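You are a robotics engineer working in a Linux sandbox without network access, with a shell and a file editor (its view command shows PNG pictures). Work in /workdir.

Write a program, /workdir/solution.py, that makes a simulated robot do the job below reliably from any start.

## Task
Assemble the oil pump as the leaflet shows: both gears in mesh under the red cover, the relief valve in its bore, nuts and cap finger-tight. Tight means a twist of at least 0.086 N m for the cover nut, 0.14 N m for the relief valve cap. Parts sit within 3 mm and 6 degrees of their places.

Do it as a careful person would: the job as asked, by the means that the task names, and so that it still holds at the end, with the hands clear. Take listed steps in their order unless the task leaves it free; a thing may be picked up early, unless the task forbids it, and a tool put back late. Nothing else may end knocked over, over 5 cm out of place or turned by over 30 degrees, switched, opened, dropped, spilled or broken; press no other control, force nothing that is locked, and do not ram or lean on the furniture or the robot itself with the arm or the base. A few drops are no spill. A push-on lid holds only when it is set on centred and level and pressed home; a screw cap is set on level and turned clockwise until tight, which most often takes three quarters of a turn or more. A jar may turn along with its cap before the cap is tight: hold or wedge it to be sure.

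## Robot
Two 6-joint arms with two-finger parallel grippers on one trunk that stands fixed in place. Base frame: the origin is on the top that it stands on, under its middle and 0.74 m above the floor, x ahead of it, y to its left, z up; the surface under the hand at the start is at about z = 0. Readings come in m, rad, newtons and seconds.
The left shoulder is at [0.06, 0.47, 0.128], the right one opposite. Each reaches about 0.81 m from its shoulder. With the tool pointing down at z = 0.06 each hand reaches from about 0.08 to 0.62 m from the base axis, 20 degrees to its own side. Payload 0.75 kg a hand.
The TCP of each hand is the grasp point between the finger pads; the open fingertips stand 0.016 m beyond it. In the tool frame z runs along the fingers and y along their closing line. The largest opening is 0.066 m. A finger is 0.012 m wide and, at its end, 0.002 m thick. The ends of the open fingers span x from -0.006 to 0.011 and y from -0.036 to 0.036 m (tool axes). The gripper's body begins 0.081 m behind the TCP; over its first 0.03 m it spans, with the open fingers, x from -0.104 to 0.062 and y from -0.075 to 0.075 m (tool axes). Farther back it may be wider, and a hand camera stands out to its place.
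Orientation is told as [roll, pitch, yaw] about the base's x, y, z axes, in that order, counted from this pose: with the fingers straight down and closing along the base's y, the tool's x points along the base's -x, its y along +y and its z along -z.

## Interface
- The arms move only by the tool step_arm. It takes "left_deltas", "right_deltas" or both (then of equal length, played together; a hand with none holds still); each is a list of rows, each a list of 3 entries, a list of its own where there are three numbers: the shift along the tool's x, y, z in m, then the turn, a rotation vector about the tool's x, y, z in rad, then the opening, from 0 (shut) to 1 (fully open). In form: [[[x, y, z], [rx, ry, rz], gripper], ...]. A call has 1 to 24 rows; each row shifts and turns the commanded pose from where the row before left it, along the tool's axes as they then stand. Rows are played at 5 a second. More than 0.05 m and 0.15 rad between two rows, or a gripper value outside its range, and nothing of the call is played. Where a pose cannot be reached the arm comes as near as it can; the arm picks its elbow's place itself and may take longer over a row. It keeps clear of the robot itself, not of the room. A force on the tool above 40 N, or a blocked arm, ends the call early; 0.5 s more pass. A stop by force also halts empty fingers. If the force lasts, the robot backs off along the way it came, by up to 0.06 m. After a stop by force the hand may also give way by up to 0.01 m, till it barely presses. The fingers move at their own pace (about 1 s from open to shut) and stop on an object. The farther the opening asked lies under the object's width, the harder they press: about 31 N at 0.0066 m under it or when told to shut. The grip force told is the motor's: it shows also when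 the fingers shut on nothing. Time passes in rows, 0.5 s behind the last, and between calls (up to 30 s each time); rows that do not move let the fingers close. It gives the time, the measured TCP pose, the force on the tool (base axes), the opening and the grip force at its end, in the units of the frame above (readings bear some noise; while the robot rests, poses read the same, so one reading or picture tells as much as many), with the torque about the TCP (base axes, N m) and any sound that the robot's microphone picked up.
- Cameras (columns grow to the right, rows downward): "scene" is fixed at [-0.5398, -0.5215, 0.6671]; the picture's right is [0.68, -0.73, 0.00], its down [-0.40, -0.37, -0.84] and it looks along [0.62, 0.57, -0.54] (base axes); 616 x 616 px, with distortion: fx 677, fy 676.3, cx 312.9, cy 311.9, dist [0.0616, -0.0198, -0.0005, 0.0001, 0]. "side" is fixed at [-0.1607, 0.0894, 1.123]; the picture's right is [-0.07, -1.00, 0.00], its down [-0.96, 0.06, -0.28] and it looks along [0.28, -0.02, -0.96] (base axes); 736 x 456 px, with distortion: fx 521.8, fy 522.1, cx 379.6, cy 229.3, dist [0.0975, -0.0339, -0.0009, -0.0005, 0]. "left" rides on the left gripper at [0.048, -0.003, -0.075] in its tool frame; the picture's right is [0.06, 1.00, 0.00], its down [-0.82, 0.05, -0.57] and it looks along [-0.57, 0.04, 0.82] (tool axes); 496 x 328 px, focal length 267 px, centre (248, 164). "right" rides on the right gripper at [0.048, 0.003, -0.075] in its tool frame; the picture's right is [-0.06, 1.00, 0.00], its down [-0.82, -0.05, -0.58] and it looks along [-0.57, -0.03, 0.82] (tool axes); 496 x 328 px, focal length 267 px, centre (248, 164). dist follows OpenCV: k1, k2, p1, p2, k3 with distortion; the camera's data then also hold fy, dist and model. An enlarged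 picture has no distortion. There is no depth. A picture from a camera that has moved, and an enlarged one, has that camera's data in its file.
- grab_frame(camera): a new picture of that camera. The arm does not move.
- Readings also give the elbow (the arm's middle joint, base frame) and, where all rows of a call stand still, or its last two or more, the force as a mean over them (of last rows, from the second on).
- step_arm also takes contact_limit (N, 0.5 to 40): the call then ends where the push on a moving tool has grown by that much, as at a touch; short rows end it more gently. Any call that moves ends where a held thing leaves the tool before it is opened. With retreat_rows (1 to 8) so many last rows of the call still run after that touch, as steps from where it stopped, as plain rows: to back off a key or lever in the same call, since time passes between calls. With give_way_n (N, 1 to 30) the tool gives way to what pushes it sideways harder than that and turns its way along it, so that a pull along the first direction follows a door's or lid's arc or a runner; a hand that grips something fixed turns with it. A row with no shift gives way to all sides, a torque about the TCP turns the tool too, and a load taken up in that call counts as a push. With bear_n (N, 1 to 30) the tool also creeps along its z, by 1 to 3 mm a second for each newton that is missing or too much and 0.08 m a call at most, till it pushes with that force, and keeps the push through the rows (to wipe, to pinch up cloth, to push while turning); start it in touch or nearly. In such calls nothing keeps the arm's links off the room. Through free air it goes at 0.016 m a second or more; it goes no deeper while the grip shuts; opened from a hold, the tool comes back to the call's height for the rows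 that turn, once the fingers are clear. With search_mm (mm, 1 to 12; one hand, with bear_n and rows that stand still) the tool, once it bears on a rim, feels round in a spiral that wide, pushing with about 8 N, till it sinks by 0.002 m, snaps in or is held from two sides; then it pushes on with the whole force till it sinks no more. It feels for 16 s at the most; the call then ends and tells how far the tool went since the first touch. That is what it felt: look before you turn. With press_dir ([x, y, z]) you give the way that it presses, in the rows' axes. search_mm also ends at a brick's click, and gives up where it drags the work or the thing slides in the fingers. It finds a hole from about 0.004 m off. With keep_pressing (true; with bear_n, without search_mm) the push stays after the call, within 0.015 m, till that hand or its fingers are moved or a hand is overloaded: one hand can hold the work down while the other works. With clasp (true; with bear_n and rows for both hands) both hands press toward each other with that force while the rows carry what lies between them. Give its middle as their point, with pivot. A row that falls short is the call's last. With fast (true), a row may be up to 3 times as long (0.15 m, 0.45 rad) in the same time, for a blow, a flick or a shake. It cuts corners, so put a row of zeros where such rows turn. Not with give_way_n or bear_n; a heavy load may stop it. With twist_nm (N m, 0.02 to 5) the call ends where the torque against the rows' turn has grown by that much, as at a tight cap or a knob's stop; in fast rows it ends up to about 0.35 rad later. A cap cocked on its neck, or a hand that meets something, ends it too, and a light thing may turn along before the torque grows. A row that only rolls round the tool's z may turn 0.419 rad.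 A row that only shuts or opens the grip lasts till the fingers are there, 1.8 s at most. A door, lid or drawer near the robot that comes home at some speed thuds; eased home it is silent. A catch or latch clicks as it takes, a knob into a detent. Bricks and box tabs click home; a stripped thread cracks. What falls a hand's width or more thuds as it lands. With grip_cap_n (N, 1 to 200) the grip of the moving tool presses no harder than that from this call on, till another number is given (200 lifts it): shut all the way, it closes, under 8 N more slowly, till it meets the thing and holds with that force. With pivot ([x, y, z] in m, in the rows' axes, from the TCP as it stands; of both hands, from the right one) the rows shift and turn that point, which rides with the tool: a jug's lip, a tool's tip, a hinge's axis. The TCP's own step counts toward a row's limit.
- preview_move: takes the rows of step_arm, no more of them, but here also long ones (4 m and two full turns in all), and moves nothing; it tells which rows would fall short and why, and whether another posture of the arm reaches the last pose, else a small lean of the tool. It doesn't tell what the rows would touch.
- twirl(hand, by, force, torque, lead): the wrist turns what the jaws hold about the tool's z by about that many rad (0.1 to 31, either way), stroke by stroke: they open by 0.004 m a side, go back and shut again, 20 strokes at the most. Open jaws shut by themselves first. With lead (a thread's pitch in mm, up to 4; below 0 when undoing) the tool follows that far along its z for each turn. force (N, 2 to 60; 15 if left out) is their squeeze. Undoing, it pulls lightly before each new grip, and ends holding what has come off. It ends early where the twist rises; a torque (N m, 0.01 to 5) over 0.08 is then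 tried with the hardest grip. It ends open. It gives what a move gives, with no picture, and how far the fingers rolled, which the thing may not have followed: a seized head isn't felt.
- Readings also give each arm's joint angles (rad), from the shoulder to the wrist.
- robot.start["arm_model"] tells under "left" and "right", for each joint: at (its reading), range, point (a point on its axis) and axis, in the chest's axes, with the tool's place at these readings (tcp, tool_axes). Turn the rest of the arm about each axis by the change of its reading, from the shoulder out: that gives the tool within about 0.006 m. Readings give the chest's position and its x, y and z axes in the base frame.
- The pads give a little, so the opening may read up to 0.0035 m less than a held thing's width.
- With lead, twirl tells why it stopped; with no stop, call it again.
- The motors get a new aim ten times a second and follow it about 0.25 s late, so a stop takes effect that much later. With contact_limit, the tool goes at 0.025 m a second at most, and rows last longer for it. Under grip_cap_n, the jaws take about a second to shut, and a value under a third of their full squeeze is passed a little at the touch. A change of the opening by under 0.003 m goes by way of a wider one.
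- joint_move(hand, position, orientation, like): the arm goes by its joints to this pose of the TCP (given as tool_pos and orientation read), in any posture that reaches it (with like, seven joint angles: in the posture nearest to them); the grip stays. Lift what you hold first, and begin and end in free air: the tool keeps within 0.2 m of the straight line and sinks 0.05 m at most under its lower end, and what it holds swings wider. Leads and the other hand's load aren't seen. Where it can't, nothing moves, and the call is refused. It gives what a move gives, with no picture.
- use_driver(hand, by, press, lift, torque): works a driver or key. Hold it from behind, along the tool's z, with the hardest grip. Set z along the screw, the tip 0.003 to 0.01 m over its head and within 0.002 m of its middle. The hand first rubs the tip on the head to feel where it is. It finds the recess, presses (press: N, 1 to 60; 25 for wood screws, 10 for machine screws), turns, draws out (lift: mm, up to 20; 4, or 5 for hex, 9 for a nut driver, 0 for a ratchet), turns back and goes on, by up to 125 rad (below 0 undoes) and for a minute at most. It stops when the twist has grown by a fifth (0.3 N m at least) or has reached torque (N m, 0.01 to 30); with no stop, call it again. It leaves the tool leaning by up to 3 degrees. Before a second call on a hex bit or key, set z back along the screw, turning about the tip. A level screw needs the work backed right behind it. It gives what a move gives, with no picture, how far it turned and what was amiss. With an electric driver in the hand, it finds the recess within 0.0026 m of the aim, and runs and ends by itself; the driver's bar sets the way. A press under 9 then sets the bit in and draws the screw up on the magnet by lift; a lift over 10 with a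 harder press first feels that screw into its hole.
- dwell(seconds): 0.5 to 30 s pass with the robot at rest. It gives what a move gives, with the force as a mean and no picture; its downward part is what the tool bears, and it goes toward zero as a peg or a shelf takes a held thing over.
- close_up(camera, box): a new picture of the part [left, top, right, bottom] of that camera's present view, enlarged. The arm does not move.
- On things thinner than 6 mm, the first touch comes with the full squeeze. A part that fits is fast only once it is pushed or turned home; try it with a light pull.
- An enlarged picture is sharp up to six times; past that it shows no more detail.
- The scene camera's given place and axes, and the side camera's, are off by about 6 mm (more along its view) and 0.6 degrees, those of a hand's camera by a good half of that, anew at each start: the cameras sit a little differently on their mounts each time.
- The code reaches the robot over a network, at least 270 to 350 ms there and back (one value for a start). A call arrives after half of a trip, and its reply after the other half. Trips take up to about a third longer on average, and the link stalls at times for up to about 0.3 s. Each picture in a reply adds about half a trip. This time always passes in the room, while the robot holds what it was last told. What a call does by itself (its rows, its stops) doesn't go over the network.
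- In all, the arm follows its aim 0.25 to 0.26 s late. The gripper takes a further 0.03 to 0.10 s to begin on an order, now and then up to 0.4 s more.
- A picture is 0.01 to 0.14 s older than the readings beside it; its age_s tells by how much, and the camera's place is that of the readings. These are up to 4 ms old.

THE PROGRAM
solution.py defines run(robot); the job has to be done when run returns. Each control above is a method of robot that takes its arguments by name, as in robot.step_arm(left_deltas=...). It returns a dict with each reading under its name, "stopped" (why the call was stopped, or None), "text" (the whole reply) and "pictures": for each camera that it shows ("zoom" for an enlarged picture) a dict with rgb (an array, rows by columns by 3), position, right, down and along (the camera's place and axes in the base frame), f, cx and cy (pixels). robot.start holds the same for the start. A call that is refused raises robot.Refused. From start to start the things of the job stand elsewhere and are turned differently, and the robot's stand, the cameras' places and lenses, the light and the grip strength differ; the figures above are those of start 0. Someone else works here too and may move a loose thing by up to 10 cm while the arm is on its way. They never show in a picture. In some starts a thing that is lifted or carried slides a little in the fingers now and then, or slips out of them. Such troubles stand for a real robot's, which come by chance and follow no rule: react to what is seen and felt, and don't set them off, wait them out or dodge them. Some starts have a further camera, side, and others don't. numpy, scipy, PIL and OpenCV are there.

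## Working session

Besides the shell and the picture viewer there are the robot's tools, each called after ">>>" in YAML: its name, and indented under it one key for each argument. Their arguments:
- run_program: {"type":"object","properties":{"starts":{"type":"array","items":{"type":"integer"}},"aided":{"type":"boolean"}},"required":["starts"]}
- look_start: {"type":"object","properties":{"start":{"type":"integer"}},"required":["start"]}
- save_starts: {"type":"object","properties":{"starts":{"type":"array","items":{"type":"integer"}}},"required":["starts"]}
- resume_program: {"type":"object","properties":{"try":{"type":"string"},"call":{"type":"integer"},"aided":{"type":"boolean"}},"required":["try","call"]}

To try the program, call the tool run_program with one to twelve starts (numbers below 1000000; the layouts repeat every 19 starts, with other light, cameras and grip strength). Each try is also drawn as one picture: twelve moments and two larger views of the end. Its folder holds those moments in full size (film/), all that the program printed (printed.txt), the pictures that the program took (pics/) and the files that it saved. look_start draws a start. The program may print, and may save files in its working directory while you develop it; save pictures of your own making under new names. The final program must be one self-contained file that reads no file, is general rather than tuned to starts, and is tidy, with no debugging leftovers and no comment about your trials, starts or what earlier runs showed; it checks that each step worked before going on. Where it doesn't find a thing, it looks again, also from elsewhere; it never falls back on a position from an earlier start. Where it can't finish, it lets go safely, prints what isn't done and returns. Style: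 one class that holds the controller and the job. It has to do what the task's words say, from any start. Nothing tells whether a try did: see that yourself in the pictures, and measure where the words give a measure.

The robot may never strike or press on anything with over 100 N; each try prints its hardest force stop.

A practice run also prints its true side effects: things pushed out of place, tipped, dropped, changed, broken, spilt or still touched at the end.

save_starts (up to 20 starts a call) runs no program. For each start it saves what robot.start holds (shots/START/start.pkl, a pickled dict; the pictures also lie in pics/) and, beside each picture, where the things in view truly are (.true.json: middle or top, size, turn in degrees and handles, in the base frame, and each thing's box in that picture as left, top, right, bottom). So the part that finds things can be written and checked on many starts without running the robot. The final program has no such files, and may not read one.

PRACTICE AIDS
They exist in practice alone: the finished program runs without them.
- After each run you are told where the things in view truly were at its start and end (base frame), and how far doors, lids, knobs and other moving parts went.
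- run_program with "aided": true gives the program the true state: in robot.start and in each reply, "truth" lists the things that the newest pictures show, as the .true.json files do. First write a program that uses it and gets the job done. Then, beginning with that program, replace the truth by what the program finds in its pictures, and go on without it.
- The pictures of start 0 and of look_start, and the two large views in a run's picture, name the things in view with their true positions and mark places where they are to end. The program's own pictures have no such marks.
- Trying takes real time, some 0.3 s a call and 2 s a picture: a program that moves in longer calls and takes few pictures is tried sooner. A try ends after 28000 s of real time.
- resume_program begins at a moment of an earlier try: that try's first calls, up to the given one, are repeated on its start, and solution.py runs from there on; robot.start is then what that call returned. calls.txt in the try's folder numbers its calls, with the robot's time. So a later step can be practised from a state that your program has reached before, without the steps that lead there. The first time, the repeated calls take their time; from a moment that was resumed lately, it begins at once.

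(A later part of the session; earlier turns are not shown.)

```bash
cd /workdir && ls && wc -l src/*.py *.py && cat src/a_geom.py src/b_shapes.py
```

```text
__pycache__
dbg.py
dev.py
ed.py
exp1.py
exp2.py
exp3.py
exp4.py
exp5.py
exp6.py
fric.py
layouts.txt
mk.sh
mont.py
mv.py
pics
rect.py
runs
shots
solution.py
src
start0
t1.py
t2.py
t3.py
t4.py
t5.py
t6.py
t7.py
tmp
    85 src/a_geom.py
   241 src/b_shapes.py
   190 src/c_view.py
   284 src/d_arm.py
    68 src/e_find.py
   176 src/f_bench.py
   241 src/g_job.py
    40 dbg.py
    29 dev.py
     7 ed.py
    42 exp1.py
    50 exp2.py
    20 exp3.py
    29 exp4.py
    20 exp5.py
    47 exp6.py
    23 fric.py
    16 mont.py
     5 mv.py
    22 rect.py
  1304 solution.py
    13 t1.py
    22 t2.py
    51 t3.py
    48 t4.py
    20 t5.py
    15 t6.py
    42 t7.py
  3150 total
"""Assemble the oil pump: gears, cover, nuts, relief plunger, spring and cap.

Lengths are in millimetres and angles in radians; a pose is a 4x4 matrix. The
readings of the arms are too coarse for these fits, so every grasp and every
insertion is steered by matching edge models of the parts to camera pictures.
"""
import copy
import itertools

import cv2
import numpy as np
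from scipy.optimize import least_squares
from scipy.spatial import ConvexHull
from scipy.spatial.transform import Rotation

DEG = np.pi / 180
EX, EY, EZ = np.eye(3)


# ------------------------------------------------------------------ geometry

def rot(vector):
    """Rotation matrix of a rotation vector."""
    return cv2.Rodrigues(np.asarray(vector, float))[0]


def rotvec(matrix):
    return Rotation.from_matrix(matrix[:3, :3]).as_rotvec()


def pose(position=(0, 0, 0), rotation=None):
    T = np.eye(4)
    T[:3, 3] = position
    if rotation is not None:
        T[:3, :3] = rotation
    return T


def upright(x, y, z=0.0, yaw=0.0):
    return pose((x, y, z), rot(EZ * yaw))


def inv(T):
    return pose(-T[:3, :3].T @ T[:3, 3], T[:3, :3].T)


def apply(T, points):
    return np.asarray(points, float) @ T[:3, :3].T + T[:3, 3]


def unit(v):
    return v / np.maximum(np.linalg.norm(v, axis=-1, keepdims=True), 1e-9)


def nudged(T, step):
    """T shifted by step[:3] and turned about its own origin by step[3:]."""
    return pose(T[:3, 3] + step[:3], rot(step[3:]) @ T[:3, :3])


def between(A, B):
    """The step that nudges pose A into pose B."""
    return np.r_[B[:3, 3] - A[:3, 3], rotvec(B[:3, :3] @ A[:3, :3].T)]


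def raised(T, height):
    return pose(EZ * height) @ T


def yaw_of(T):
    return np.arctan2(T[1, 0], T[0, 0])


def tilt_of(T):
    return np.arccos(np.clip(T[2, 2], -1, 1))


def wrap(angle, period=2 * np.pi):
    return (angle + period / 2) % period - period / 2


def apart(A, B):
    """Horizontal distance between the origins of two poses."""
    return np.linalg.norm(A[:2, 3] - B[:2, 3])


# -------------------------------------------------------------------- shapes

def ring(radius, x=0.0, y=0.0, corners=48):
    a = np.arange(corners) * 2 * np.pi / corners
    return np.c_[x + radius * np.cos(a), y + radius * np.sin(a)]


def hexagon(across_flats):
    return ring(across_flats / np.sqrt(3), corners=6)


def hull(*outlines):
    points = np.vstack(outlines)
    return points[ConvexHull(points).vertices]


class Shape:
    """A part as its edges, for matching, and as a height map, for what it hides.

    An edge sample is a point, a tangent and a radius. With a radius it stands for
    the outline of a round rod about that point, which depends on the viewpoint.
    """
    CELL = 0.25

    def __init__(self, colour, reach, period, spacing):
        self.colour = colour
        self.reach = reach        # radius of a cylinder about z that holds the part
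        self.period = period      # turn about z after which it looks the same; 0 if round
        self.spacing = spacing
        self.edges = np.zeros((0, 7))
        cells = int(2 * (reach + 1) / self.CELL)
        self.low = np.full((cells, cells), np.inf, np.float32)
        self.high = np.full((cells, cells), -np.inf, np.float32)
        self.height = 0.0

    def line(self, start, end, radius=0.0):
        self.path(np.array([start, end], float), radius)

    def path(self, corners, radius=0.0, keep=None):
        steps = np.diff(corners, axis=0)
        run = np.r_[0, np.cumsum(np.linalg.norm(steps, axis=1))]
        count = max(2, round(run[-1] / self.spacing))
        at = (np.arange(count) + 0.5) * run[-1] / count
        leg = np.searchsorted(run, at) - 1
        tangents = unit(steps[leg])
        points = corners[leg] + tangents * (at - run[leg])[:, None]
        rows = np.c_[points, tangents, np.full(count, radius)]
        self.edges = np.vstack([self.edges, rows if keep is None else rows[keep(points)]])

    def loop(self, outline, z, radius=0.0, keep=None):
        closed = np.vstack([outline, outline[:1]])
        self.path(np.c_[closed, np.full(len(closed), z)], radius, keep)

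    def uprights(self, corners, z0, z1):
        for x, y in corners:
            self.line((x, y, z0), (x, y, z1))

    def rod(self, radius, z0, z1, x=0.0, y=0.0):
        for side in (radius, -radius):
            self.line((x, y, z0), (x, y, z1), side)

    def cells(self, outline):
        mask = np.zeros(self.low.shape, np.uint8)
        corners = (outline[:, ::-1] + self.reach + 1) / self.CELL - 0.5
        return cv2.fillPoly(mask, [np.round(corners * 16).astype(np.int32)], 1, shift=4)

    def fill(self, outline, z0, z1):
        """Add material, a little undersize so that it does not hide its own edges."""
        mask = cv2.erode(self.cells(outline), np.ones((3, 3), np.uint8)) > 0
        self.low[mask] = np.minimum(self.low[mask], z0 + 0.2)
        self.high[mask] = np.maximum(self.high[mask], z1 - 0.2)
        self.height = max(self.height, z1)

    def bore(self, outline, floor):
        mask = cv2.dilate(self.cells(outline), np.ones((3, 3), np.uint8)) > 0
        self.high[mask] = np.minimum(self.high[mask], floor - 0.2)

    def contains(self, points):
        index = ((points[..., :2] + self.reach + 1) / self.CELL).astype(np.int32)
        np.clip(index, 0, len(self.low) - 1, out=index)
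        cell = index[..., 0] * len(self.low) + index[..., 1]
        return (points[..., 2] > self.low.take(cell)) & (points[..., 2] < self.high.take(cell))

    def hides(self, points, eye):
        """Which points, given in the part's frame, it hides from the eye."""
        ray = unit(eye - points) + 1e-9
        box = np.array([[-self.reach, -self.reach, 0], [self.reach, self.reach, self.height]])
        cuts = (box[:, None] - points) / ray
        near = np.maximum(cuts.min(0).max(1), 0.5)
        far = np.minimum(cuts.max(0).min(1), np.linalg.norm(eye - points, axis=1))
        hidden = far > near
        share = np.linspace(0, 1, 56) ** 1.6
        along = near[hidden, None] + (far - near)[hidden, None] * share
        probes = points[hidden, None] + ray[hidden, None] * along[..., None]
        hidden[hidden] = self.contains(probes).any(1)
        return hidden


POCKET_X, STUD_X, TOWER_Y = 17.5, 49.0, 50.0
DECK_Z, POCKET_Z, STUD_Z, SHOULDER_Z, TOWER_Z = 48.0, 26.0, 77.0, 47.3, 58.0
TEETH_Z0, TEETH_Z1, COVER_Z = 14.1, 35.6, 14.0
HOUSING = hull(*[ring(r, s * x) for r, x in ((28.25, POCKET_X), (9, STUD_X)) for s in (1, -1)])


def body_shape():
    s = Shape('grey', 70, 2 * np.pi, 1.6)
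    feet = [(x, y) for x in (54.2, -54.2) for y in (22.2, -22.2)]
    flange = [hull(ring(17 - less, 0, TOWER_Y), *[ring(10 - less, *f) for f in feet])
              for less in (1, 2.5)]
    s.fill(flange[0], 0, 7)
    s.loop(flange[1], 4.5, 2.7)
    s.fill(HOUSING, 0, DECK_Z)
    s.loop(HOUSING, DECK_Z)
    s.fill(np.array([[-13, -40], [13, -40], [11, TOWER_Y], [-11, TOWER_Y]]), 0, 36)
    for foot in feet:
        s.bore(ring(4.2, *foot), 0)
        s.loop(ring(4.4, *foot), 7.4)
    for side in (1, -1):
        def own_half(points):
            return points[:, 0] * side > 0
        x = side * POCKET_X
        for radius, z, floor in ((22.3, DECK_Z, DECK_Z - 1.5), (21.5, DECK_Z - 1.5, POCKET_Z),
                                 (7.9, POCKET_Z, POCKET_Z - 2), (7.0, POCKET_Z - 2.3, 8)):
            s.bore(ring(radius, x), floor)
            s.loop(ring(radius, x), z, keep=own_half)
        s.rod(9.8, 12, DECK_Z - 3, side * STUD_X)
    s.rod(15.1, 12, SHOULDER_Z - 3, 0, TOWER_Y)
    s.spacing = 0.7
    for x in (STUD_X, -STUD_X):
        s.fill(ring(3.9, x), 0, STUD_Z - 1)
        s.fill(ring(3.2, x), 0, STUD_Z)
        s.rod(3.9, DECK_Z, STUD_Z - 2, x)
        s.loop(ring(3.9, x), DECK_Z)
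        s.loop(ring(3.2, x), STUD_Z)
    s.rod(11, SHOULDER_Z + 1, TOWER_Z - 2, 0, TOWER_Y)
    for radius, z in ((14.6, SHOULDER_Z), (11, TOWER_Z - 2), (9.8, TOWER_Z)):
        s.fill(ring(radius, 0, TOWER_Y), 0, z)
        s.loop(ring(radius, 0, TOWER_Y), z)
    s.bore(ring(7.3, 0, TOWER_Y), 30)
    s.loop(ring(7.3, 0, TOWER_Y), TOWER_Z)
    return s


def gear_shape(drive):
    s = Shape('grey', 21, np.pi if drive else np.pi / 5, 1.0)
    tooth = np.array([[13.1, -1.8], [16.5, -2.3], [18.5, -1.8], [20.6, -0.6]])
    tooth = np.vstack([tooth, tooth[::-1] * (1, -1)])
    teeth = np.stack([tooth @ rot(EZ * k * np.pi / 5)[:2, :2].T for k in range(10)])
    s.fill(teeth.reshape(-1, 2), TEETH_Z0, TEETH_Z1)
    for z in (TEETH_Z0, TEETH_Z1):
        s.loop(teeth.reshape(-1, 2), z)
    for x, y in ring(20, corners=10):
        s.rod(0.5, TEETH_Z0, TEETH_Z1, x, y)
    s.spacing = 0.5
    s.fill(ring(6.5), 1, 49)
    s.rod(6.5, 1, TEETH_Z0)
    s.rod(6.5, TEETH_Z1, 49)
    for z in (1, TEETH_Z1, 49):
        s.loop(ring(6.5), z)
    if drive:
        s.fill(hexagon(11), 0, 70)
        s.loop(hexagon(10.9), 69.5)
        s.uprights(hexagon(11), 51, 69)
    else:
        s.fill(ring(5.5), 0, 50)
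        s.loop(ring(5.5), 50)
    return s


def cover_shape():
    s = Shape('red', 59, 2 * np.pi, 1.4)
    s.fill(HOUSING, 0, COVER_Z)
    s.loop(HOUSING, 0)
    s.loop(HOUSING, COVER_Z)
    s.spacing = 0.8
    for radius, x in ((4.7, STUD_X), (4.7, -STUD_X), (7, -POCKET_X)):
        s.bore(ring(radius, x), 0)
        s.loop(ring(radius, x), COVER_Z)
    for x in (STUD_X, -STUD_X):
        s.rod(9, 0, COVER_Z, x)
    s.rod(11, COVER_Z, 24, POCKET_X)
    for radius, z in ((11, COVER_Z), (11, 24), (9, 26)):
        s.fill(ring(radius, POCKET_X), 0, z)
        s.loop(ring(radius, POCKET_X), z)
    return s


def nut_shape():
    s = Shape('brass', 10, np.pi / 3, 0.5)
    s.fill(ring(9.5), 0, 2)
    s.fill(hexagon(14), 0, 11)
    s.bore(ring(4.5), 0)
    s.loop(ring(9.4), 0.4)
    s.loop(ring(9.5), 1.7)
    s.loop(hexagon(13.9), 2.1)
    s.loop(hexagon(13.9), 10.85)
    s.loop(ring(4.5), 11)
    s.uprights(hexagon(14), 2, 11)
    return s


def plunger_shape():
    s = Shape('grey', 7.5, 0, 0.5)
    for radius, z in ((6.8, 1.2), (6.8, 13.6), (3.2, 14), (3.2, 34.7), (2.25, 36)):
        s.fill(ring(radius), 1, z)
        s.loop(ring(radius), z)
    s.rod(6.8, 1, 13.3)
    s.rod(3.2, 14, 35)
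    return s


def spring_shape():
    s = Shape('blue', 6.5, 0, 0.4)
    s.fill(ring(5.6), 0.8, 27.2)
    s.bore(ring(4.8), 0)
    s.height = 28
    for side in (0.8, -0.8):
        s.loop(ring(5.2), 27.2, side)
    s.loop(ring(5.2), 0.8, 0.8)
    s.rod(5.9, 1, 27)
    return s


def cap_shape():
    s = Shape('black', 16, np.pi / 3, 0.7)
    s.fill(hexagon(27), 0, 22)
    s.loop(hexagon(27), 0)
    s.loop(hexagon(27), 22)
    s.uprights(hexagon(27), 0, 22)
    s.rod(11.7, 22, 31)
    for radius, z in ((11.7, 31), (8.5, 34)):
        s.fill(ring(radius), 0, z)
        s.loop(ring(radius), z)
    return s


SHAPES = {'body': body_shape(), 'drive': gear_shape(True), 'idler': gear_shape(False),
          'cover': cover_shape(), 'nut': nut_shape(), 'plunger': plunger_shape(),
          'spring': spring_shape(), 'cap': cap_shape()}
```

```bash
cd /workdir && cat src/c_view.py
```

```text
# -------------------------------------------------------------------- vision

def camera_pose(picture):
    axes = np.c_[picture['right'], picture['down'], picture['along']]
    return pose(np.array(picture['position']) * 1000, rot(rotvec(axes)))


class View:
    """An undistorted picture, its camera's pose T, and what may hide things in it."""
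    BINS = 12

    def __init__(self, picture, T, blockers=()):
        self.rgb = np.ascontiguousarray(picture['rgb'])
        self.f = picture['f']
        self.centre = np.array([picture['cx'], picture['cy']]) - 0.5
        self.size = np.array(self.rgb.shape[1::-1])
        self.T = T
        self.blockers = list(blockers)
        self.cache = {}

    def moved(self, T):
        """The same view, told in another frame."""
        other = copy.copy(self)
        other.T, other.blockers = T @ self.T, [(blocker, T @ at) for blocker, at in self.blockers]
        return other

    def project(self, points):
        local = apply(inv(self.T), points)
        return local[..., :2] / np.maximum(local[..., 2:], 1) * self.f + self.centre

    def rays(self, pixels):
        flat = (np.asarray(pixels, float) - self.centre) / self.f
        return unit(np.concatenate([flat, np.ones_like(flat[..., :1])], -1)) @ self.T[:3, :3].T

    def on_plane(self, pixels, z):
        rays = self.rays(pixels)
        return self.T[:3, 3] + rays * (z - self.T[2, 3]) / np.minimum(rays[..., 2:], -1e-3)

    def scale(self, point):
        """Pixels per millimetre at a point."""
        return self.f / max((point - self.T[:3, 3]) @ self.T[:3, 2], 1)

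    def gradients(self, shrink=1.0):
        """Colour gradients along the columns and the rows, relative to the brightness nearby."""
        if shrink not in self.cache:
            image = self.rgb.astype(np.float32)
            if shrink > 1:
                image = cv2.resize(image, None, fx=1 / shrink, fy=1 / shrink,
                                   interpolation=cv2.INTER_AREA)
            image = cv2.GaussianBlur(image, (0, 0), 0.9 if shrink == 1 else 0.7)
            grey = image.mean(2)
            gain = 12.5 / (cv2.GaussianBlur(grey, (0, 0), 8)[..., None] + 30)
            image += image - grey[..., None]
            self.cache[shrink] = [cv2.Sobel(image, -1, *d) * gain for d in ((1, 0), (0, 1))]
        return self.cache[shrink]

    def edge_maps(self, shrink):
        """For each direction of an edge's normal, how well such an edge fits near each pixel."""
        if ('maps', shrink) not in self.cache:
            gx, gy = self.gradients(shrink)
            xx, yy, xy = (gx * gx).mean(2), (gy * gy).mean(2), (gx * gy).mean(2)
            power, twice = np.hypot(xx - yy, 2 * xy), np.arctan2(2 * xy, xx - yy)
            maps = []
            for k in range(self.BINS):
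                fit = power / (power + 3) * np.maximum(np.cos(twice - 2 * np.pi * k / self.BINS), 0) ** 3
                fit = cv2.GaussianBlur(fit.astype(np.float32), (0, 0), 0.8)
                maps.append(fit - 0.5 * cv2.blur(fit, (13, 13)))
            self.cache['maps', shrink] = maps
        return self.cache['maps', shrink]

    def open_to(self, points):
        """Which points lie in the picture and behind none of the blockers."""
        pixels = self.project(points)
        seen = ((pixels > 2) & (pixels < self.size - 3)).all(1)
        for blocker, T in self.blockers:
            back = inv(T)
            seen[seen] = ~blocker.hides(apply(back, points[seen]), apply(back, self.T[:3, 3]))
        return seen

    def outline(self, shape, T):
        """The visible edge samples of a shape at T: indices, points, pixels, normals."""
        eye = apply(inv(T), self.T[:3, 3])
        points, tangents, radii = shape.edges[:, :3], shape.edges[:, 3:6], shape.edges[:, 6:]
        across = np.cross(tangents, unit(eye - points))
        points = points + radii * unit(across)
        seen = self.open_to(apply(T, points)) & (np.linalg.norm(across, axis=1) > 0.25)
        seen[seen] = ~shape.hides(points[seen], eye)
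        placed = apply(T, points[seen])
        pixels = self.project(placed)
        along = unit(self.project(apply(T, points[seen] + 0.05 * tangents[seen])) - pixels)
        return np.flatnonzero(seen), placed, pixels, along[:, ::-1] * (1, -1)

    def edges_near(self, pixels, normals, span, keep=4):
        """Offsets along the normals, and strengths, of the best edges within span pixels."""
        shrink = float(max(1, int(span / 12)))
        steps = np.arange(-np.ceil(span / shrink) - 1, np.ceil(span / shrink) + 2)
        grid = ((pixels[:, None] + 0.5) / shrink - 0.5 + normals[:, None] * steps[:, None])
        gx, gy = (cv2.remap(g, grid.astype(np.float32), None, cv2.INTER_LINEAR)
                  for g in self.gradients(shrink))
        nx, ny = normals[:, 0, None, None], normals[:, 1, None, None]
        level = np.sqrt(((gx * nx + gy * ny) ** 2).mean(2))
        skew = np.sqrt(((gx * ny - gy * nx) ** 2).mean(2))[:, 1:-1]
        before, here, after = level[:, :-2], level[:, 1:-1], level[:, 2:]
        strength = np.where((here > before) & (here >= after), np.maximum(here - 1.2 * skew - 0.3, 0), 0)
        offset = steps[1:-1] + 0.5 * (after - before) / np.maximum(2 * here - before - after, 1e-6)
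        best = np.argsort(-strength, axis=1)[:, :keep]
        strength = np.take_along_axis(strength, best, 1)
        offset = np.where(strength > 0, np.take_along_axis(offset, best, 1), 0)
        return offset * shrink, strength / (strength + 2)

    def slopes(self, points, normals, origin):
        """Pixels that edge samples move along their normals per step of their pose."""
        local = apply(inv(self.T), points)
        by_point = np.c_[normals, -(normals * local[:, :2]).sum(1) / local[:, 2]]
        by_point = (by_point * self.f / local[:, 2:]) @ self.T[:3, :3].T
        return np.c_[by_point, np.cross(points - origin, by_point)]

    def slide(self, shape, T, span, grain):
        """Slide the outline by up to span mm over the picture: best score and pixel shift."""
        scale = self.scale(apply(T, EZ * shape.height / 2))
        shrink = max(1.0, round(scale * grain * 2) / 2)
        _, _, pixels, normals = self.outline(shape, T)
        if len(pixels) < 20:
            return 0.0, np.zeros(2)
        some = slice(None, None, 1 + len(pixels) // 300)
        n = int(span * scale / shrink) + 1
        key = 'padded', shrink, n
        if key not in self.cache:
            self.cache[key] = [np.pad(m, n + 1) for m in self.edge_maps(shrink)]
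        bins = np.round(np.arctan2(normals[some, 1], normals[some, 0]) / np.pi * self.BINS).astype(int)
        total = np.zeros((2 * n + 1, 2 * n + 1), np.float32)
        for (u, v), k in zip(((pixels[some] + 0.5) / shrink).astype(int) + 1, bins):
            total += self.cache[key][k % self.BINS][v:v + 2 * n + 1, u:u + 2 * n + 1]
        _, best, _, at = cv2.minMaxLoc(total)
        return best / len(bins), (np.array(at) - n) * shrink


class Match:
    """A fitted pose, the share of its visible edges that were found, and their number."""

    def __init__(self, T, share=0.0, count=0, information=None):
        self.T, self.share, self.count, self.information = T, share, count, information


def refine(shape, T, views, slack, spans=(2.5, 1.2, 0.6, 0.4), anchor=None):
    """Draw a pose onto the pictures' edges; slack is its leeway about the anchor pose."""
    anchor = T if anchor is None else anchor
    stiffness = np.diag(1 / np.square(slack))
    for span in spans:
        found = []
        for view in views:
            _, points, pixels, normals = view.outline(shape, T)
            if len(points) >= 10:
                reach = max(span * view.scale(points.mean(0)), 2.5)
                offsets, strengths = view.edges_near(pixels, normals, reach)
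                found.append((view.slopes(points, normals, T[:3, 3]) / reach, offsets / reach, strengths))
        if not found:
            return Match(T)
        slopes, offsets, strengths = (np.vstack(column) for column in zip(*found))
        pull, step = between(T, anchor), np.zeros(6)
        for width in (0.7, 0.5, 0.4, 0.3, 0.25, 0.25, 0.25):
            misfit = offsets - (slopes @ step)[:, None]
            weights = strengths * np.exp(-0.5 * (misfit / width) ** 2)
            weights /= (weights.sum(1, keepdims=True) + 0.15) * 8 * width ** 2
            information = slopes.T @ (slopes * weights.sum(1, keepdims=True))
            step = np.linalg.solve(information + stiffness,
                                   slopes.T @ (weights * offsets).sum(1) + stiffness @ pull)
        T = nudged(T, step)
    hits = ((np.abs(misfit) < 0.5) & (strengths > 0.15)).any(1)
    return Match(T, hits.mean(), len(hits), information)


def locate(view, shape, T, span, turn, depth=0.0):
    """Find a shape within span mm, turn rad about its own z and depth mm in height of T."""
    turn, step = min(turn, shape.period / 2), min(2.4 / shape.reach, 0.17)
    middle, eye = apply(T, EZ * shape.height / 2), view.T[:3, 3]
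    tries = []
    for k in range(-round(turn / step), round(turn / step) + 1):
        for level in range(-round(depth / 8), round(depth / 8) + 1):
            guess = raised(T @ upright(0, 0, 0, k * step), 8 * level)
            tries.append((*view.slide(shape, guess, span, 0.9 if shape.reach > 30 else 0.5), guess))
    matches = []
    for _, shift, guess in sorted(tries, key=lambda t: -t[0])[:2]:
        swing = rot(np.cross(unit(middle - eye), view.rays(view.project(middle) + shift)))
        guess = pose(eye - swing @ eye, swing) @ guess
        spans = (3, 2, 1.2, 0.6, 0.4, 0.3)[shape.reach < 30:]
        matches.append(refine(shape, guess, [view], [10, 10, 10, 0.1, 0.1, 0.1], spans))
    return max(matches, key=lambda match: match.share)
```

```bash
cd /workdir && cat src/d_arm.py src/e_find.py
```

```text
# ------------------------------------------------------- models of the robot

class Solid:
    """A convex body, given by its corners."""

    def __init__(self, corners):
        self.planes = np.unique(ConvexHull(corners).equations.round(5), axis=0)

    def outside(self, points):
        """How far points lie outside each of its faces."""
        return points @ self.planes[:, :3].T + self.planes[:, 3]

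    def hides(self, points, eye):
        start, end = self.outside(points), self.outside(eye)
        cut = start / (start - end + 1e-9)
        enter = np.where(start > end, cut, 0).max(1, initial=0)
        return enter < np.where(start < end, cut, 1).min(1, initial=1)


def corners_of(*boxes):
    return np.array([corner for box in boxes for corner in itertools.product(*box)], float)


FULL_GAP, TIP_Z = 66.0, 15.4
DOWN = np.diag([-1.0, 1.0, -1.0])
FINGER = [Solid(corners_of(((-2.2, 9.2), (-0.2, 2.2), (16,)), ((-16.5, 18), (3, 17), (-24,)),
                           ((-35, 26), (7, 36), (-81,)))),
          Solid(corners_of(((0, 29.5), (7, 42), (-81, -51))))]
PALM = [Solid(corners_of(box)) for box in (
    ((-35, 38), (-75, 75), (-135, -81)), ((-104, -30), (-26, 26), (-150, -81)),
    ((35, 62), (-22, 22), (-115, -68)), ((-40, 40), (-40, 40), (-230, -135)))]


def finger_poses(gap):
    return [pose(EY * side * gap / 2, np.diag([1, side, 1])) for side in (1, -1)]


def fingers_shape(gap):
    """The edges of both fingers that the hand's camera sees, in the tool's frame."""
    s = Shape('black', 1, 2 * np.pi, 0.6)
    for T in finger_poses(gap):
        for edge in (((8.6, 0, TIP_Z), (-1.44, 0, TIP_Z)), ((-1.44, 0, TIP_Z), (-15.3, 3.6, -24)),
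                     ((8.6, 1.2, TIP_Z), (17.3, 16, -24)), ((1.7, 2.0, -1.6), (10.3, 5.8, -43.9))):
            s.line(*apply(T, edge))
    return s


def turn_between(axis, a, b):
    """The angle about an axis that takes direction a nearest to direction b."""
    return np.arctan2(np.linalg.det([axis, a, b]), a @ b - (a @ axis) * (b @ axis))


class Camera:
    """A fixed camera; errors is the estimated step from its given pose to its true one."""

    def __init__(self, name, start):
        self.name = name
        self.picture = start['pictures'][name]
        self.mount = camera_pose(self.picture)
        self.doubt = np.array([7, 7, 7, 0.01, 0.01, 0.01])
        self.errors = np.zeros(6)
        self.q = None

    def eye(self, q):
        return nudged(self.mount, self.errors)

    def slopes(self, q, point):
        """The step of a pose seen at this point per unit of each error."""
        lever = np.cross(np.eye(3), point - self.eye(q)[:3, 3]).T
        return np.block([[np.eye(3), lever], [np.zeros((3, 3)), np.eye(3)]])


class Arm(Camera):
    """An arm with its camera: errors of the mount, of the joints' zeros, and their sag."""
    JOINTS = [0, 1, 3, 4, 5, 6]
    # A joint rests off its command by its droop and friction, which grow with its torque.
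    DROOP = np.array([0, 3.6, 1.0, 0, 0, 0]) * 1e-3
    FRICTION = np.array([2.4, 0, 0, 1.2, 4.5, 3]) * 1e-3
    LOAD_FRICTION = np.array([0, 2.7, 1.7, 0, 0, 0]) * 1e-3
    LEAST_STEP = np.array([0.35, 1.4, 0.5, 0.7, 0.7, 2.0]) * 1e-3

    def __init__(self, name, start):
        super().__init__(name, start)
        model, chest = start['arm_model'][name], np.array(start['chest position']) * 1000
        self.zero, self.limits, points, axes = (np.array(model[key], float)[self.JOINTS]
                                                for key in ('at', 'range', 'point', 'axis'))
        self.points, self.axes = points * 1000 + chest.round(), unit(axes)
        self.base = self.points[1] * (1, 1, 0)
        self.home = pose(np.array(model['tcp']) * 1000 + chest.round(),
                         rot(rotvec(np.array(model['tool_axes']).T)))
        self.doubt = np.r_[[3] * 3, [0.007] * 3, 0.015, 0.02, 0.02, 0.05, 0.04, 0.04,
                           1e-6, 0.002, 0.003, 0.012, 0.008, 1e-6]
        self.errors = np.zeros(18)
        self.read(start)
        self.mount = inv(self.chain(self.q)[0]) @ self.mount
        self.command = self.q.copy()
        self.opening = FULL_GAP
        self.way = np.ones(6)                  # the way that each joint last moved
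        self.trim = {1: np.zeros(6), -1: np.zeros(6)}  # learnt part of the lead, for each way
        self.held = None
        self.hold = None                       # pose of the held part in the tool's frame

    def read(self, reply):
        """Take in a reply; its joint angles and tool pose together give finer angles."""
        q = np.array(reply[self.name + '_joint angles'])[self.JOINTS]
        turned = Rotation.from_euler('xyz', reply[self.name + '_orientation']).as_matrix()
        told = pose(np.array(reply[self.name + '_tool_pos']) * 1000, turned @ DOWN)
        T, points, axes = self.chain(q)
        weights = 1 / np.array([0.12] * 3 + [7e-4] * 3)
        slopes = np.c_[np.cross(axes, T[:3, 3] - points), axes] * weights
        self.q = q + np.linalg.solve(slopes @ slopes.T + np.eye(6) / 6e-4 ** 2,
                                     slopes @ (between(T, told) * weights))
        self.gap = reply[self.name + '_finger_gap'] * 1000
        self.torque = np.array(reply[self.name + '_torque'])

    def chain(self, q):
        """The tool's pose and the joints' points and axes for these angles."""
        R, shift = np.eye(3), np.zeros(3)
        points, axes = np.empty((2, 6, 3))
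        for j, angle in enumerate(q - self.zero):
            points[j], axes[j] = R @ self.points[j] + shift, R @ self.axes[j]
            R = R @ rot(self.axes[j] * angle)
            shift = points[j] - R @ self.points[j]
        return pose(shift, R) @ self.home, points, axes

    def gravity(self, q):
        """The torque of the links' weight on each joint, in N m."""
        T, p, axes = self.chain(q)
        moments = np.array([0 * p[0], 0.2 * p[1] + 0.6 * p[2], 0.4 * p[3], 0.3 * p[4],
                            0.47 * p[5] + 0.23 * T[:3, 3], 0 * p[5]])
        carried = np.array([2.2, 2.2, 1.4, 1.0, 0.7, 0])
        levers = np.cumsum(moments[::-1], 0)[::-1] - carried[:, None] * p
        return 9.81e-3 * (levers[:, 0] * axes[:, 1] - levers[:, 1] * axes[:, 0])

    def slant(self, q):
        """How far the true joint angles lie from the read ones."""
        return self.errors[6:12] + self.errors[12:] * self.gravity(q)

    def tool(self, q=None):
        q = self.q if q is None else q
        return self.chain(q + self.slant(q))[0]

    def lens(self):
        return nudged(self.mount, self.errors[:6])

    def eye(self, q):
        return self.tool(q) @ self.lens()

    def slopes(self, q, point):
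        T, points, axes = self.chain(q + self.slant(q))
        R = T[:3, :3]
        lever = np.cross(R.T, point - apply(T, self.lens()[:3, 3])).T
        joints = np.c_[np.cross(axes, point - points), axes].T
        return np.c_[np.block([[R, lever], [0 * R, R]]), joints, joints * self.gravity(q)]

    def solve(self, T):
        """The joint readings at which the tool truly stands at T, or None."""
        p, a, turns = self.points, self.axes, np.zeros(6)
        wrist = apply(T @ inv(self.home), p[4]) - p[1]
        upper, fore = p[2] - p[1], p[4] - p[2]
        bend = (wrist @ wrist - upper @ upper - fore @ fore) / 2 / np.sqrt((upper @ upper) * (fore @ fore))
        if abs(bend) > 0.85:
            return None
        turns[0] = turn_between(a[0], p[4] - p[1], wrist)
        bent = turn_between(a[2], upper, fore)
        turns[2] = np.sign(bent) * np.arccos(bend) - bent
        R = rot(a[0] * turns[0])
        turns[1] = turn_between(a[1], upper + rot(a[2] * turns[2]) @ fore, R.T @ wrist)
        R = R @ rot(a[1] * turns[1]) @ rot(a[2] * turns[2])
        rest = R.T @ T[:3, :3] @ self.home[:3, :3].T
        turns[3] = turn_between(a[3], a[5], rest @ a[5])
        rest = rot(-a[3] * turns[3]) @ rest
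        turns[4] = turn_between(a[4], a[5], rest @ a[5])
        turns[5] = turn_between(a[5], a[4], rot(-a[4] * turns[4]) @ rest @ a[4])
        q = self.zero + turns
        reached, points, axes = self.chain(q)
        slopes = np.c_[np.cross(axes, reached[:3, 3] - points), axes].T
        q += np.linalg.lstsq(slopes, between(reached, T), rcond=None)[0]
        q = wrap(q - self.slant(q - self.errors[6:12]))
        inside = (q > self.limits[:, 0] + 0.04) & (q < self.limits[:, 1] - 0.04)
        return q if inside.all() and q[4] > 0.25 and abs(q[3]) < 1.7 else None

    def lead(self, q):
        """How far the command has to lie beyond q for the joints to come to rest there."""
        torque = self.gravity(q)
        return (self.way * (self.FRICTION + self.LOAD_FRICTION * np.abs(torque)) - self.DROOP * torque
                + np.where(self.way > 0, self.trim[1], self.trim[-1]))

    def balance(self, q):
        """The command that urges no joint away from q."""
        return q - self.DROOP * self.gravity(q) + (self.trim[1] + self.trim[-1]) / 2

    def solids(self, T, gap):
        """The gripper at tool pose T, as solids with their poses."""
        fingers = [(solid, T @ side) for solid in FINGER for side in finger_poses(gap)]
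        return fingers + [(solid, T) for solid in PALM]


class Calibration:
    """Estimates the errors of all arms and cameras from what they have seen.

    A landmark is a part that stands upright on the table, at an unknown x, y and yaw.
    """

    def __init__(self, cameras):
        self.cameras = cameras
        self.landmarks = []
        self.sightings = []
        self.finger_sightings = []
        ends = np.cumsum([len(camera.errors) for camera in cameras])
        self.columns = {c: np.arange(end - len(c.errors), end) for c, end in zip(cameras, ends)}
        self.doubt = np.concatenate([camera.doubt for camera in cameras])
        self.spread = np.diag(self.doubt ** 2)

    def add_landmark(self, T):
        self.landmarks.append(np.r_[T[:2, 3], yaw_of(T)])
        return len(self.landmarks) - 1

    def landmark(self, index):
        x, y, yaw = self.landmarks[index]
        return upright(x, y, 0, yaw)

    @staticmethod
    def weights(match, eye, size):
        """Whitening matrix for a match, allowing for flaws of the model and of the arm."""
        ray = np.r_[match.T[:3, 3] - eye[:3, 3], 0, 0, 0] * 0.12 / size
        spread = np.linalg.inv(match.information + np.diag([1e-4] * 3 + [0.1] * 3))
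        spread = 2 * spread + np.outer(ray, ray) + np.diag([0.3 ** 2] * 3 + [(0.002 + 0.08 / size) ** 2] * 3)
        return np.linalg.inv(np.linalg.cholesky(spread))

    def add(self, camera, eye, match, size, index):
        """Take in a match; it opens a new landmark unless it agrees with that of this index."""
        weights = self.weights(match, eye, size)
        if index is not None:
            misfit = between(match.T, self.landmark(index))
            spread = self.expected(camera, index) + np.linalg.inv(weights.T @ weights)
            if misfit @ np.linalg.solve(spread, misfit) > 40:
                index = None
        if index is None:
            index = self.add_landmark(match.T)
        self.sightings.append((camera, camera.q, inv(eye) @ match.T, weights, index))
        self.solve()
        return index

    def add_fingers(self, arm, match):
        self.finger_sightings.append((arm, inv(arm.lens()) @ match.T, self.weights(match, arm.lens(), 40)))
        self.solve()

    def slopes(self, camera, q, point, index):
        which = np.r_[self.columns[camera], len(self.doubt) + 3 * index + np.arange(3)]
        return which, np.c_[camera.slopes(q, point), -np.eye(6)[:, [0, 1, 5]]]

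    def expected(self, camera, index):
        """The covariance of a landmark's pose as this camera would see it now."""
        which, slopes = self.slopes(camera, camera.q, self.landmark(index)[:3, 3], index)
        return slopes @ self.spread[np.ix_(which, which)] @ slopes.T

    def solve(self, rounds=2):
        loose = np.zeros(3 * len(self.landmarks))
        prior = np.r_[self.doubt ** -2, loose + 1e-4]
        for _ in range(rounds):
            terms = []
            for arm, seen, weights in self.finger_sightings:
                slopes = np.eye(6)
                slopes[:3, 3:] = np.cross(np.eye(3), -arm.lens()[:3, 3]).T
                terms.append((self.columns[arm][:6], slopes, between(arm.lens() @ seen, np.eye(4)), weights))
            for camera, q, seen, weights, index in self.sightings:
                T = camera.eye(q) @ seen
                terms.append((*self.slopes(camera, q, T[:3, 3], index), between(T, self.landmark(index)), weights))
            normal = np.diag(prior)
            pull = -prior * np.concatenate([camera.errors for camera in self.cameras] + [loose])
            for which, slopes, misfit, weights in terms:
                slopes, misfit = weights @ slopes, weights @ misfit
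                trust = 1 / np.sqrt(1 + misfit @ misfit / 12)
                normal[np.ix_(which, which)] += trust * slopes.T @ slopes
                pull[which] += trust * slopes.T @ misfit
            self.spread = np.linalg.inv(normal)
            step = self.spread @ pull
            for camera in self.cameras:
                camera.errors += step[self.columns[camera]]
            for landmark, change in zip(self.landmarks, step[len(self.doubt):].reshape(-1, 3)):
                landmark += change


# ------------------------------------------------------------- finding things

def sheet(x, up):
    """A point of the leaflet's face, by its x and its share of the way up."""
    return np.array([x, -96 + 139 * up, 265 * up])


def leaflet_shape():
    s = Shape('white', 1, 2 * np.pi, 4)
    for up in (0, 0.32, 0.61, 1):
        s.line(sheet(-210, up), sheet(210, up))
    for x, top in ((-210, 1), (0, 0.9), (210, 1)):
        s.line(sheet(x, 0), sheet(x, top))
    return s


LEAFLET = leaflet_shape()
LEAFLET_STAND = Solid([sheet(x, up) for x in (-225, 225) for up in (-0.05, 1.05)] + [(-225, 110, -13), (225, 110, -13)])
BENCH_CELLS = np.mgrid[-60:450:10, -540:541:10, 0:1].reshape(3, -1).T.astype(float)


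class Colours:
    """Tells the pixels of a camera's views apart by how they differ from the green bench."""

    def __init__(self, view):
        u, v = view.project(BENCH_CELLS[view.open_to(BENCH_CELLS)]).astype(int).T
        tones = self.tones(view)[v, u] if len(u) > 20 else self.tones(view).reshape(-1, 3)
        self.bench = np.median(tones[tones[:, 0] <= np.percentile(tones[:, 0], 60)], axis=0)

    @staticmethod
    def tones(view):
        r, g, b = cv2.split(np.log(cv2.GaussianBlur(view.rgb.astype(np.float32), (0, 0), 1.0) + 6))
        return np.dstack([r - g, b - g, g])

    def masks(self, view):
        red, blue, light = cv2.split(self.tones(view) - self.bench.astype(np.float32))
        masks = {'bench': (red < 0.17) & (blue < 0.2),
                 'red': (red > 0.65) & (red + 1.2 * blue > 0.4),
                 'brass': (red > 0.3) & (blue < -0.22) & (red + 1.2 * blue <= 0.4),
                 'blue': blue > 0.25}
        masks['grey'] = ~np.any(list(masks.values()), axis=0)
        masks['white'] = masks['grey'] & (light > 0.15)
        return masks


def find_leaflet(view):
    """Match the leaflet, by its white rim and its three red drawings."""
    masks = Colours(view).masks(view)
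    white, red = (cv2.blur(masks[name].astype(np.float32), (5, 5)) for name in ('white', 'red'))
    probes = [(red, x, up, 4) for x, up in ((150, 0.78), (-100, 0.19), (100, 0.13))]
    for rim, weight in ((-10, 1), (14, -1)):
        probes += [(white, x, up, weight) for x in (-180, -30, 30, 180) for up in (-rim / 300, 1 + rim / 300)]
        probes += [(white, side * (210 + rim), up, weight) for side in (1, -1) for up in (0.1, 0.28, 0.45, 0.75)]
    cells = np.mgrid[-800:900:8, -900:900:8].transpose(1, 2, 0).astype(float)
    maps = [weight * cv2.remap(mask, view.project(np.insert(cells, 2, 265 * up, 2)).astype(np.float32),
                               None, cv2.INTER_LINEAR) for mask, _, up, weight in probes]
    tries = []
    for yaw in np.arange(0, 360, 3) * DEG:
        offsets = (apply(upright(0, 0, 0, yaw), [sheet(*probe[1:3]) for probe in probes]) / 8).round().astype(int)
        total = sum(m[35 + i:i - 35, 35 + j:j - 35] for m, (i, j, _) in zip(maps, offsets))
        i, j = np.unravel_index(total.argmax(), total.shape)
        tries.append((total.max(), upright(*cells[i + 35, j + 35], 0, yaw)))
    score, T = max(tries, key=lambda t: t[0])
    match = refine(LEAFLET, T, [view], [20, 20, 8, 0.01, 0.01, 0.1], (16, 10, 6, 4))
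    match.score = score  #DBG
    return match if score > 10 else Match(T)
```

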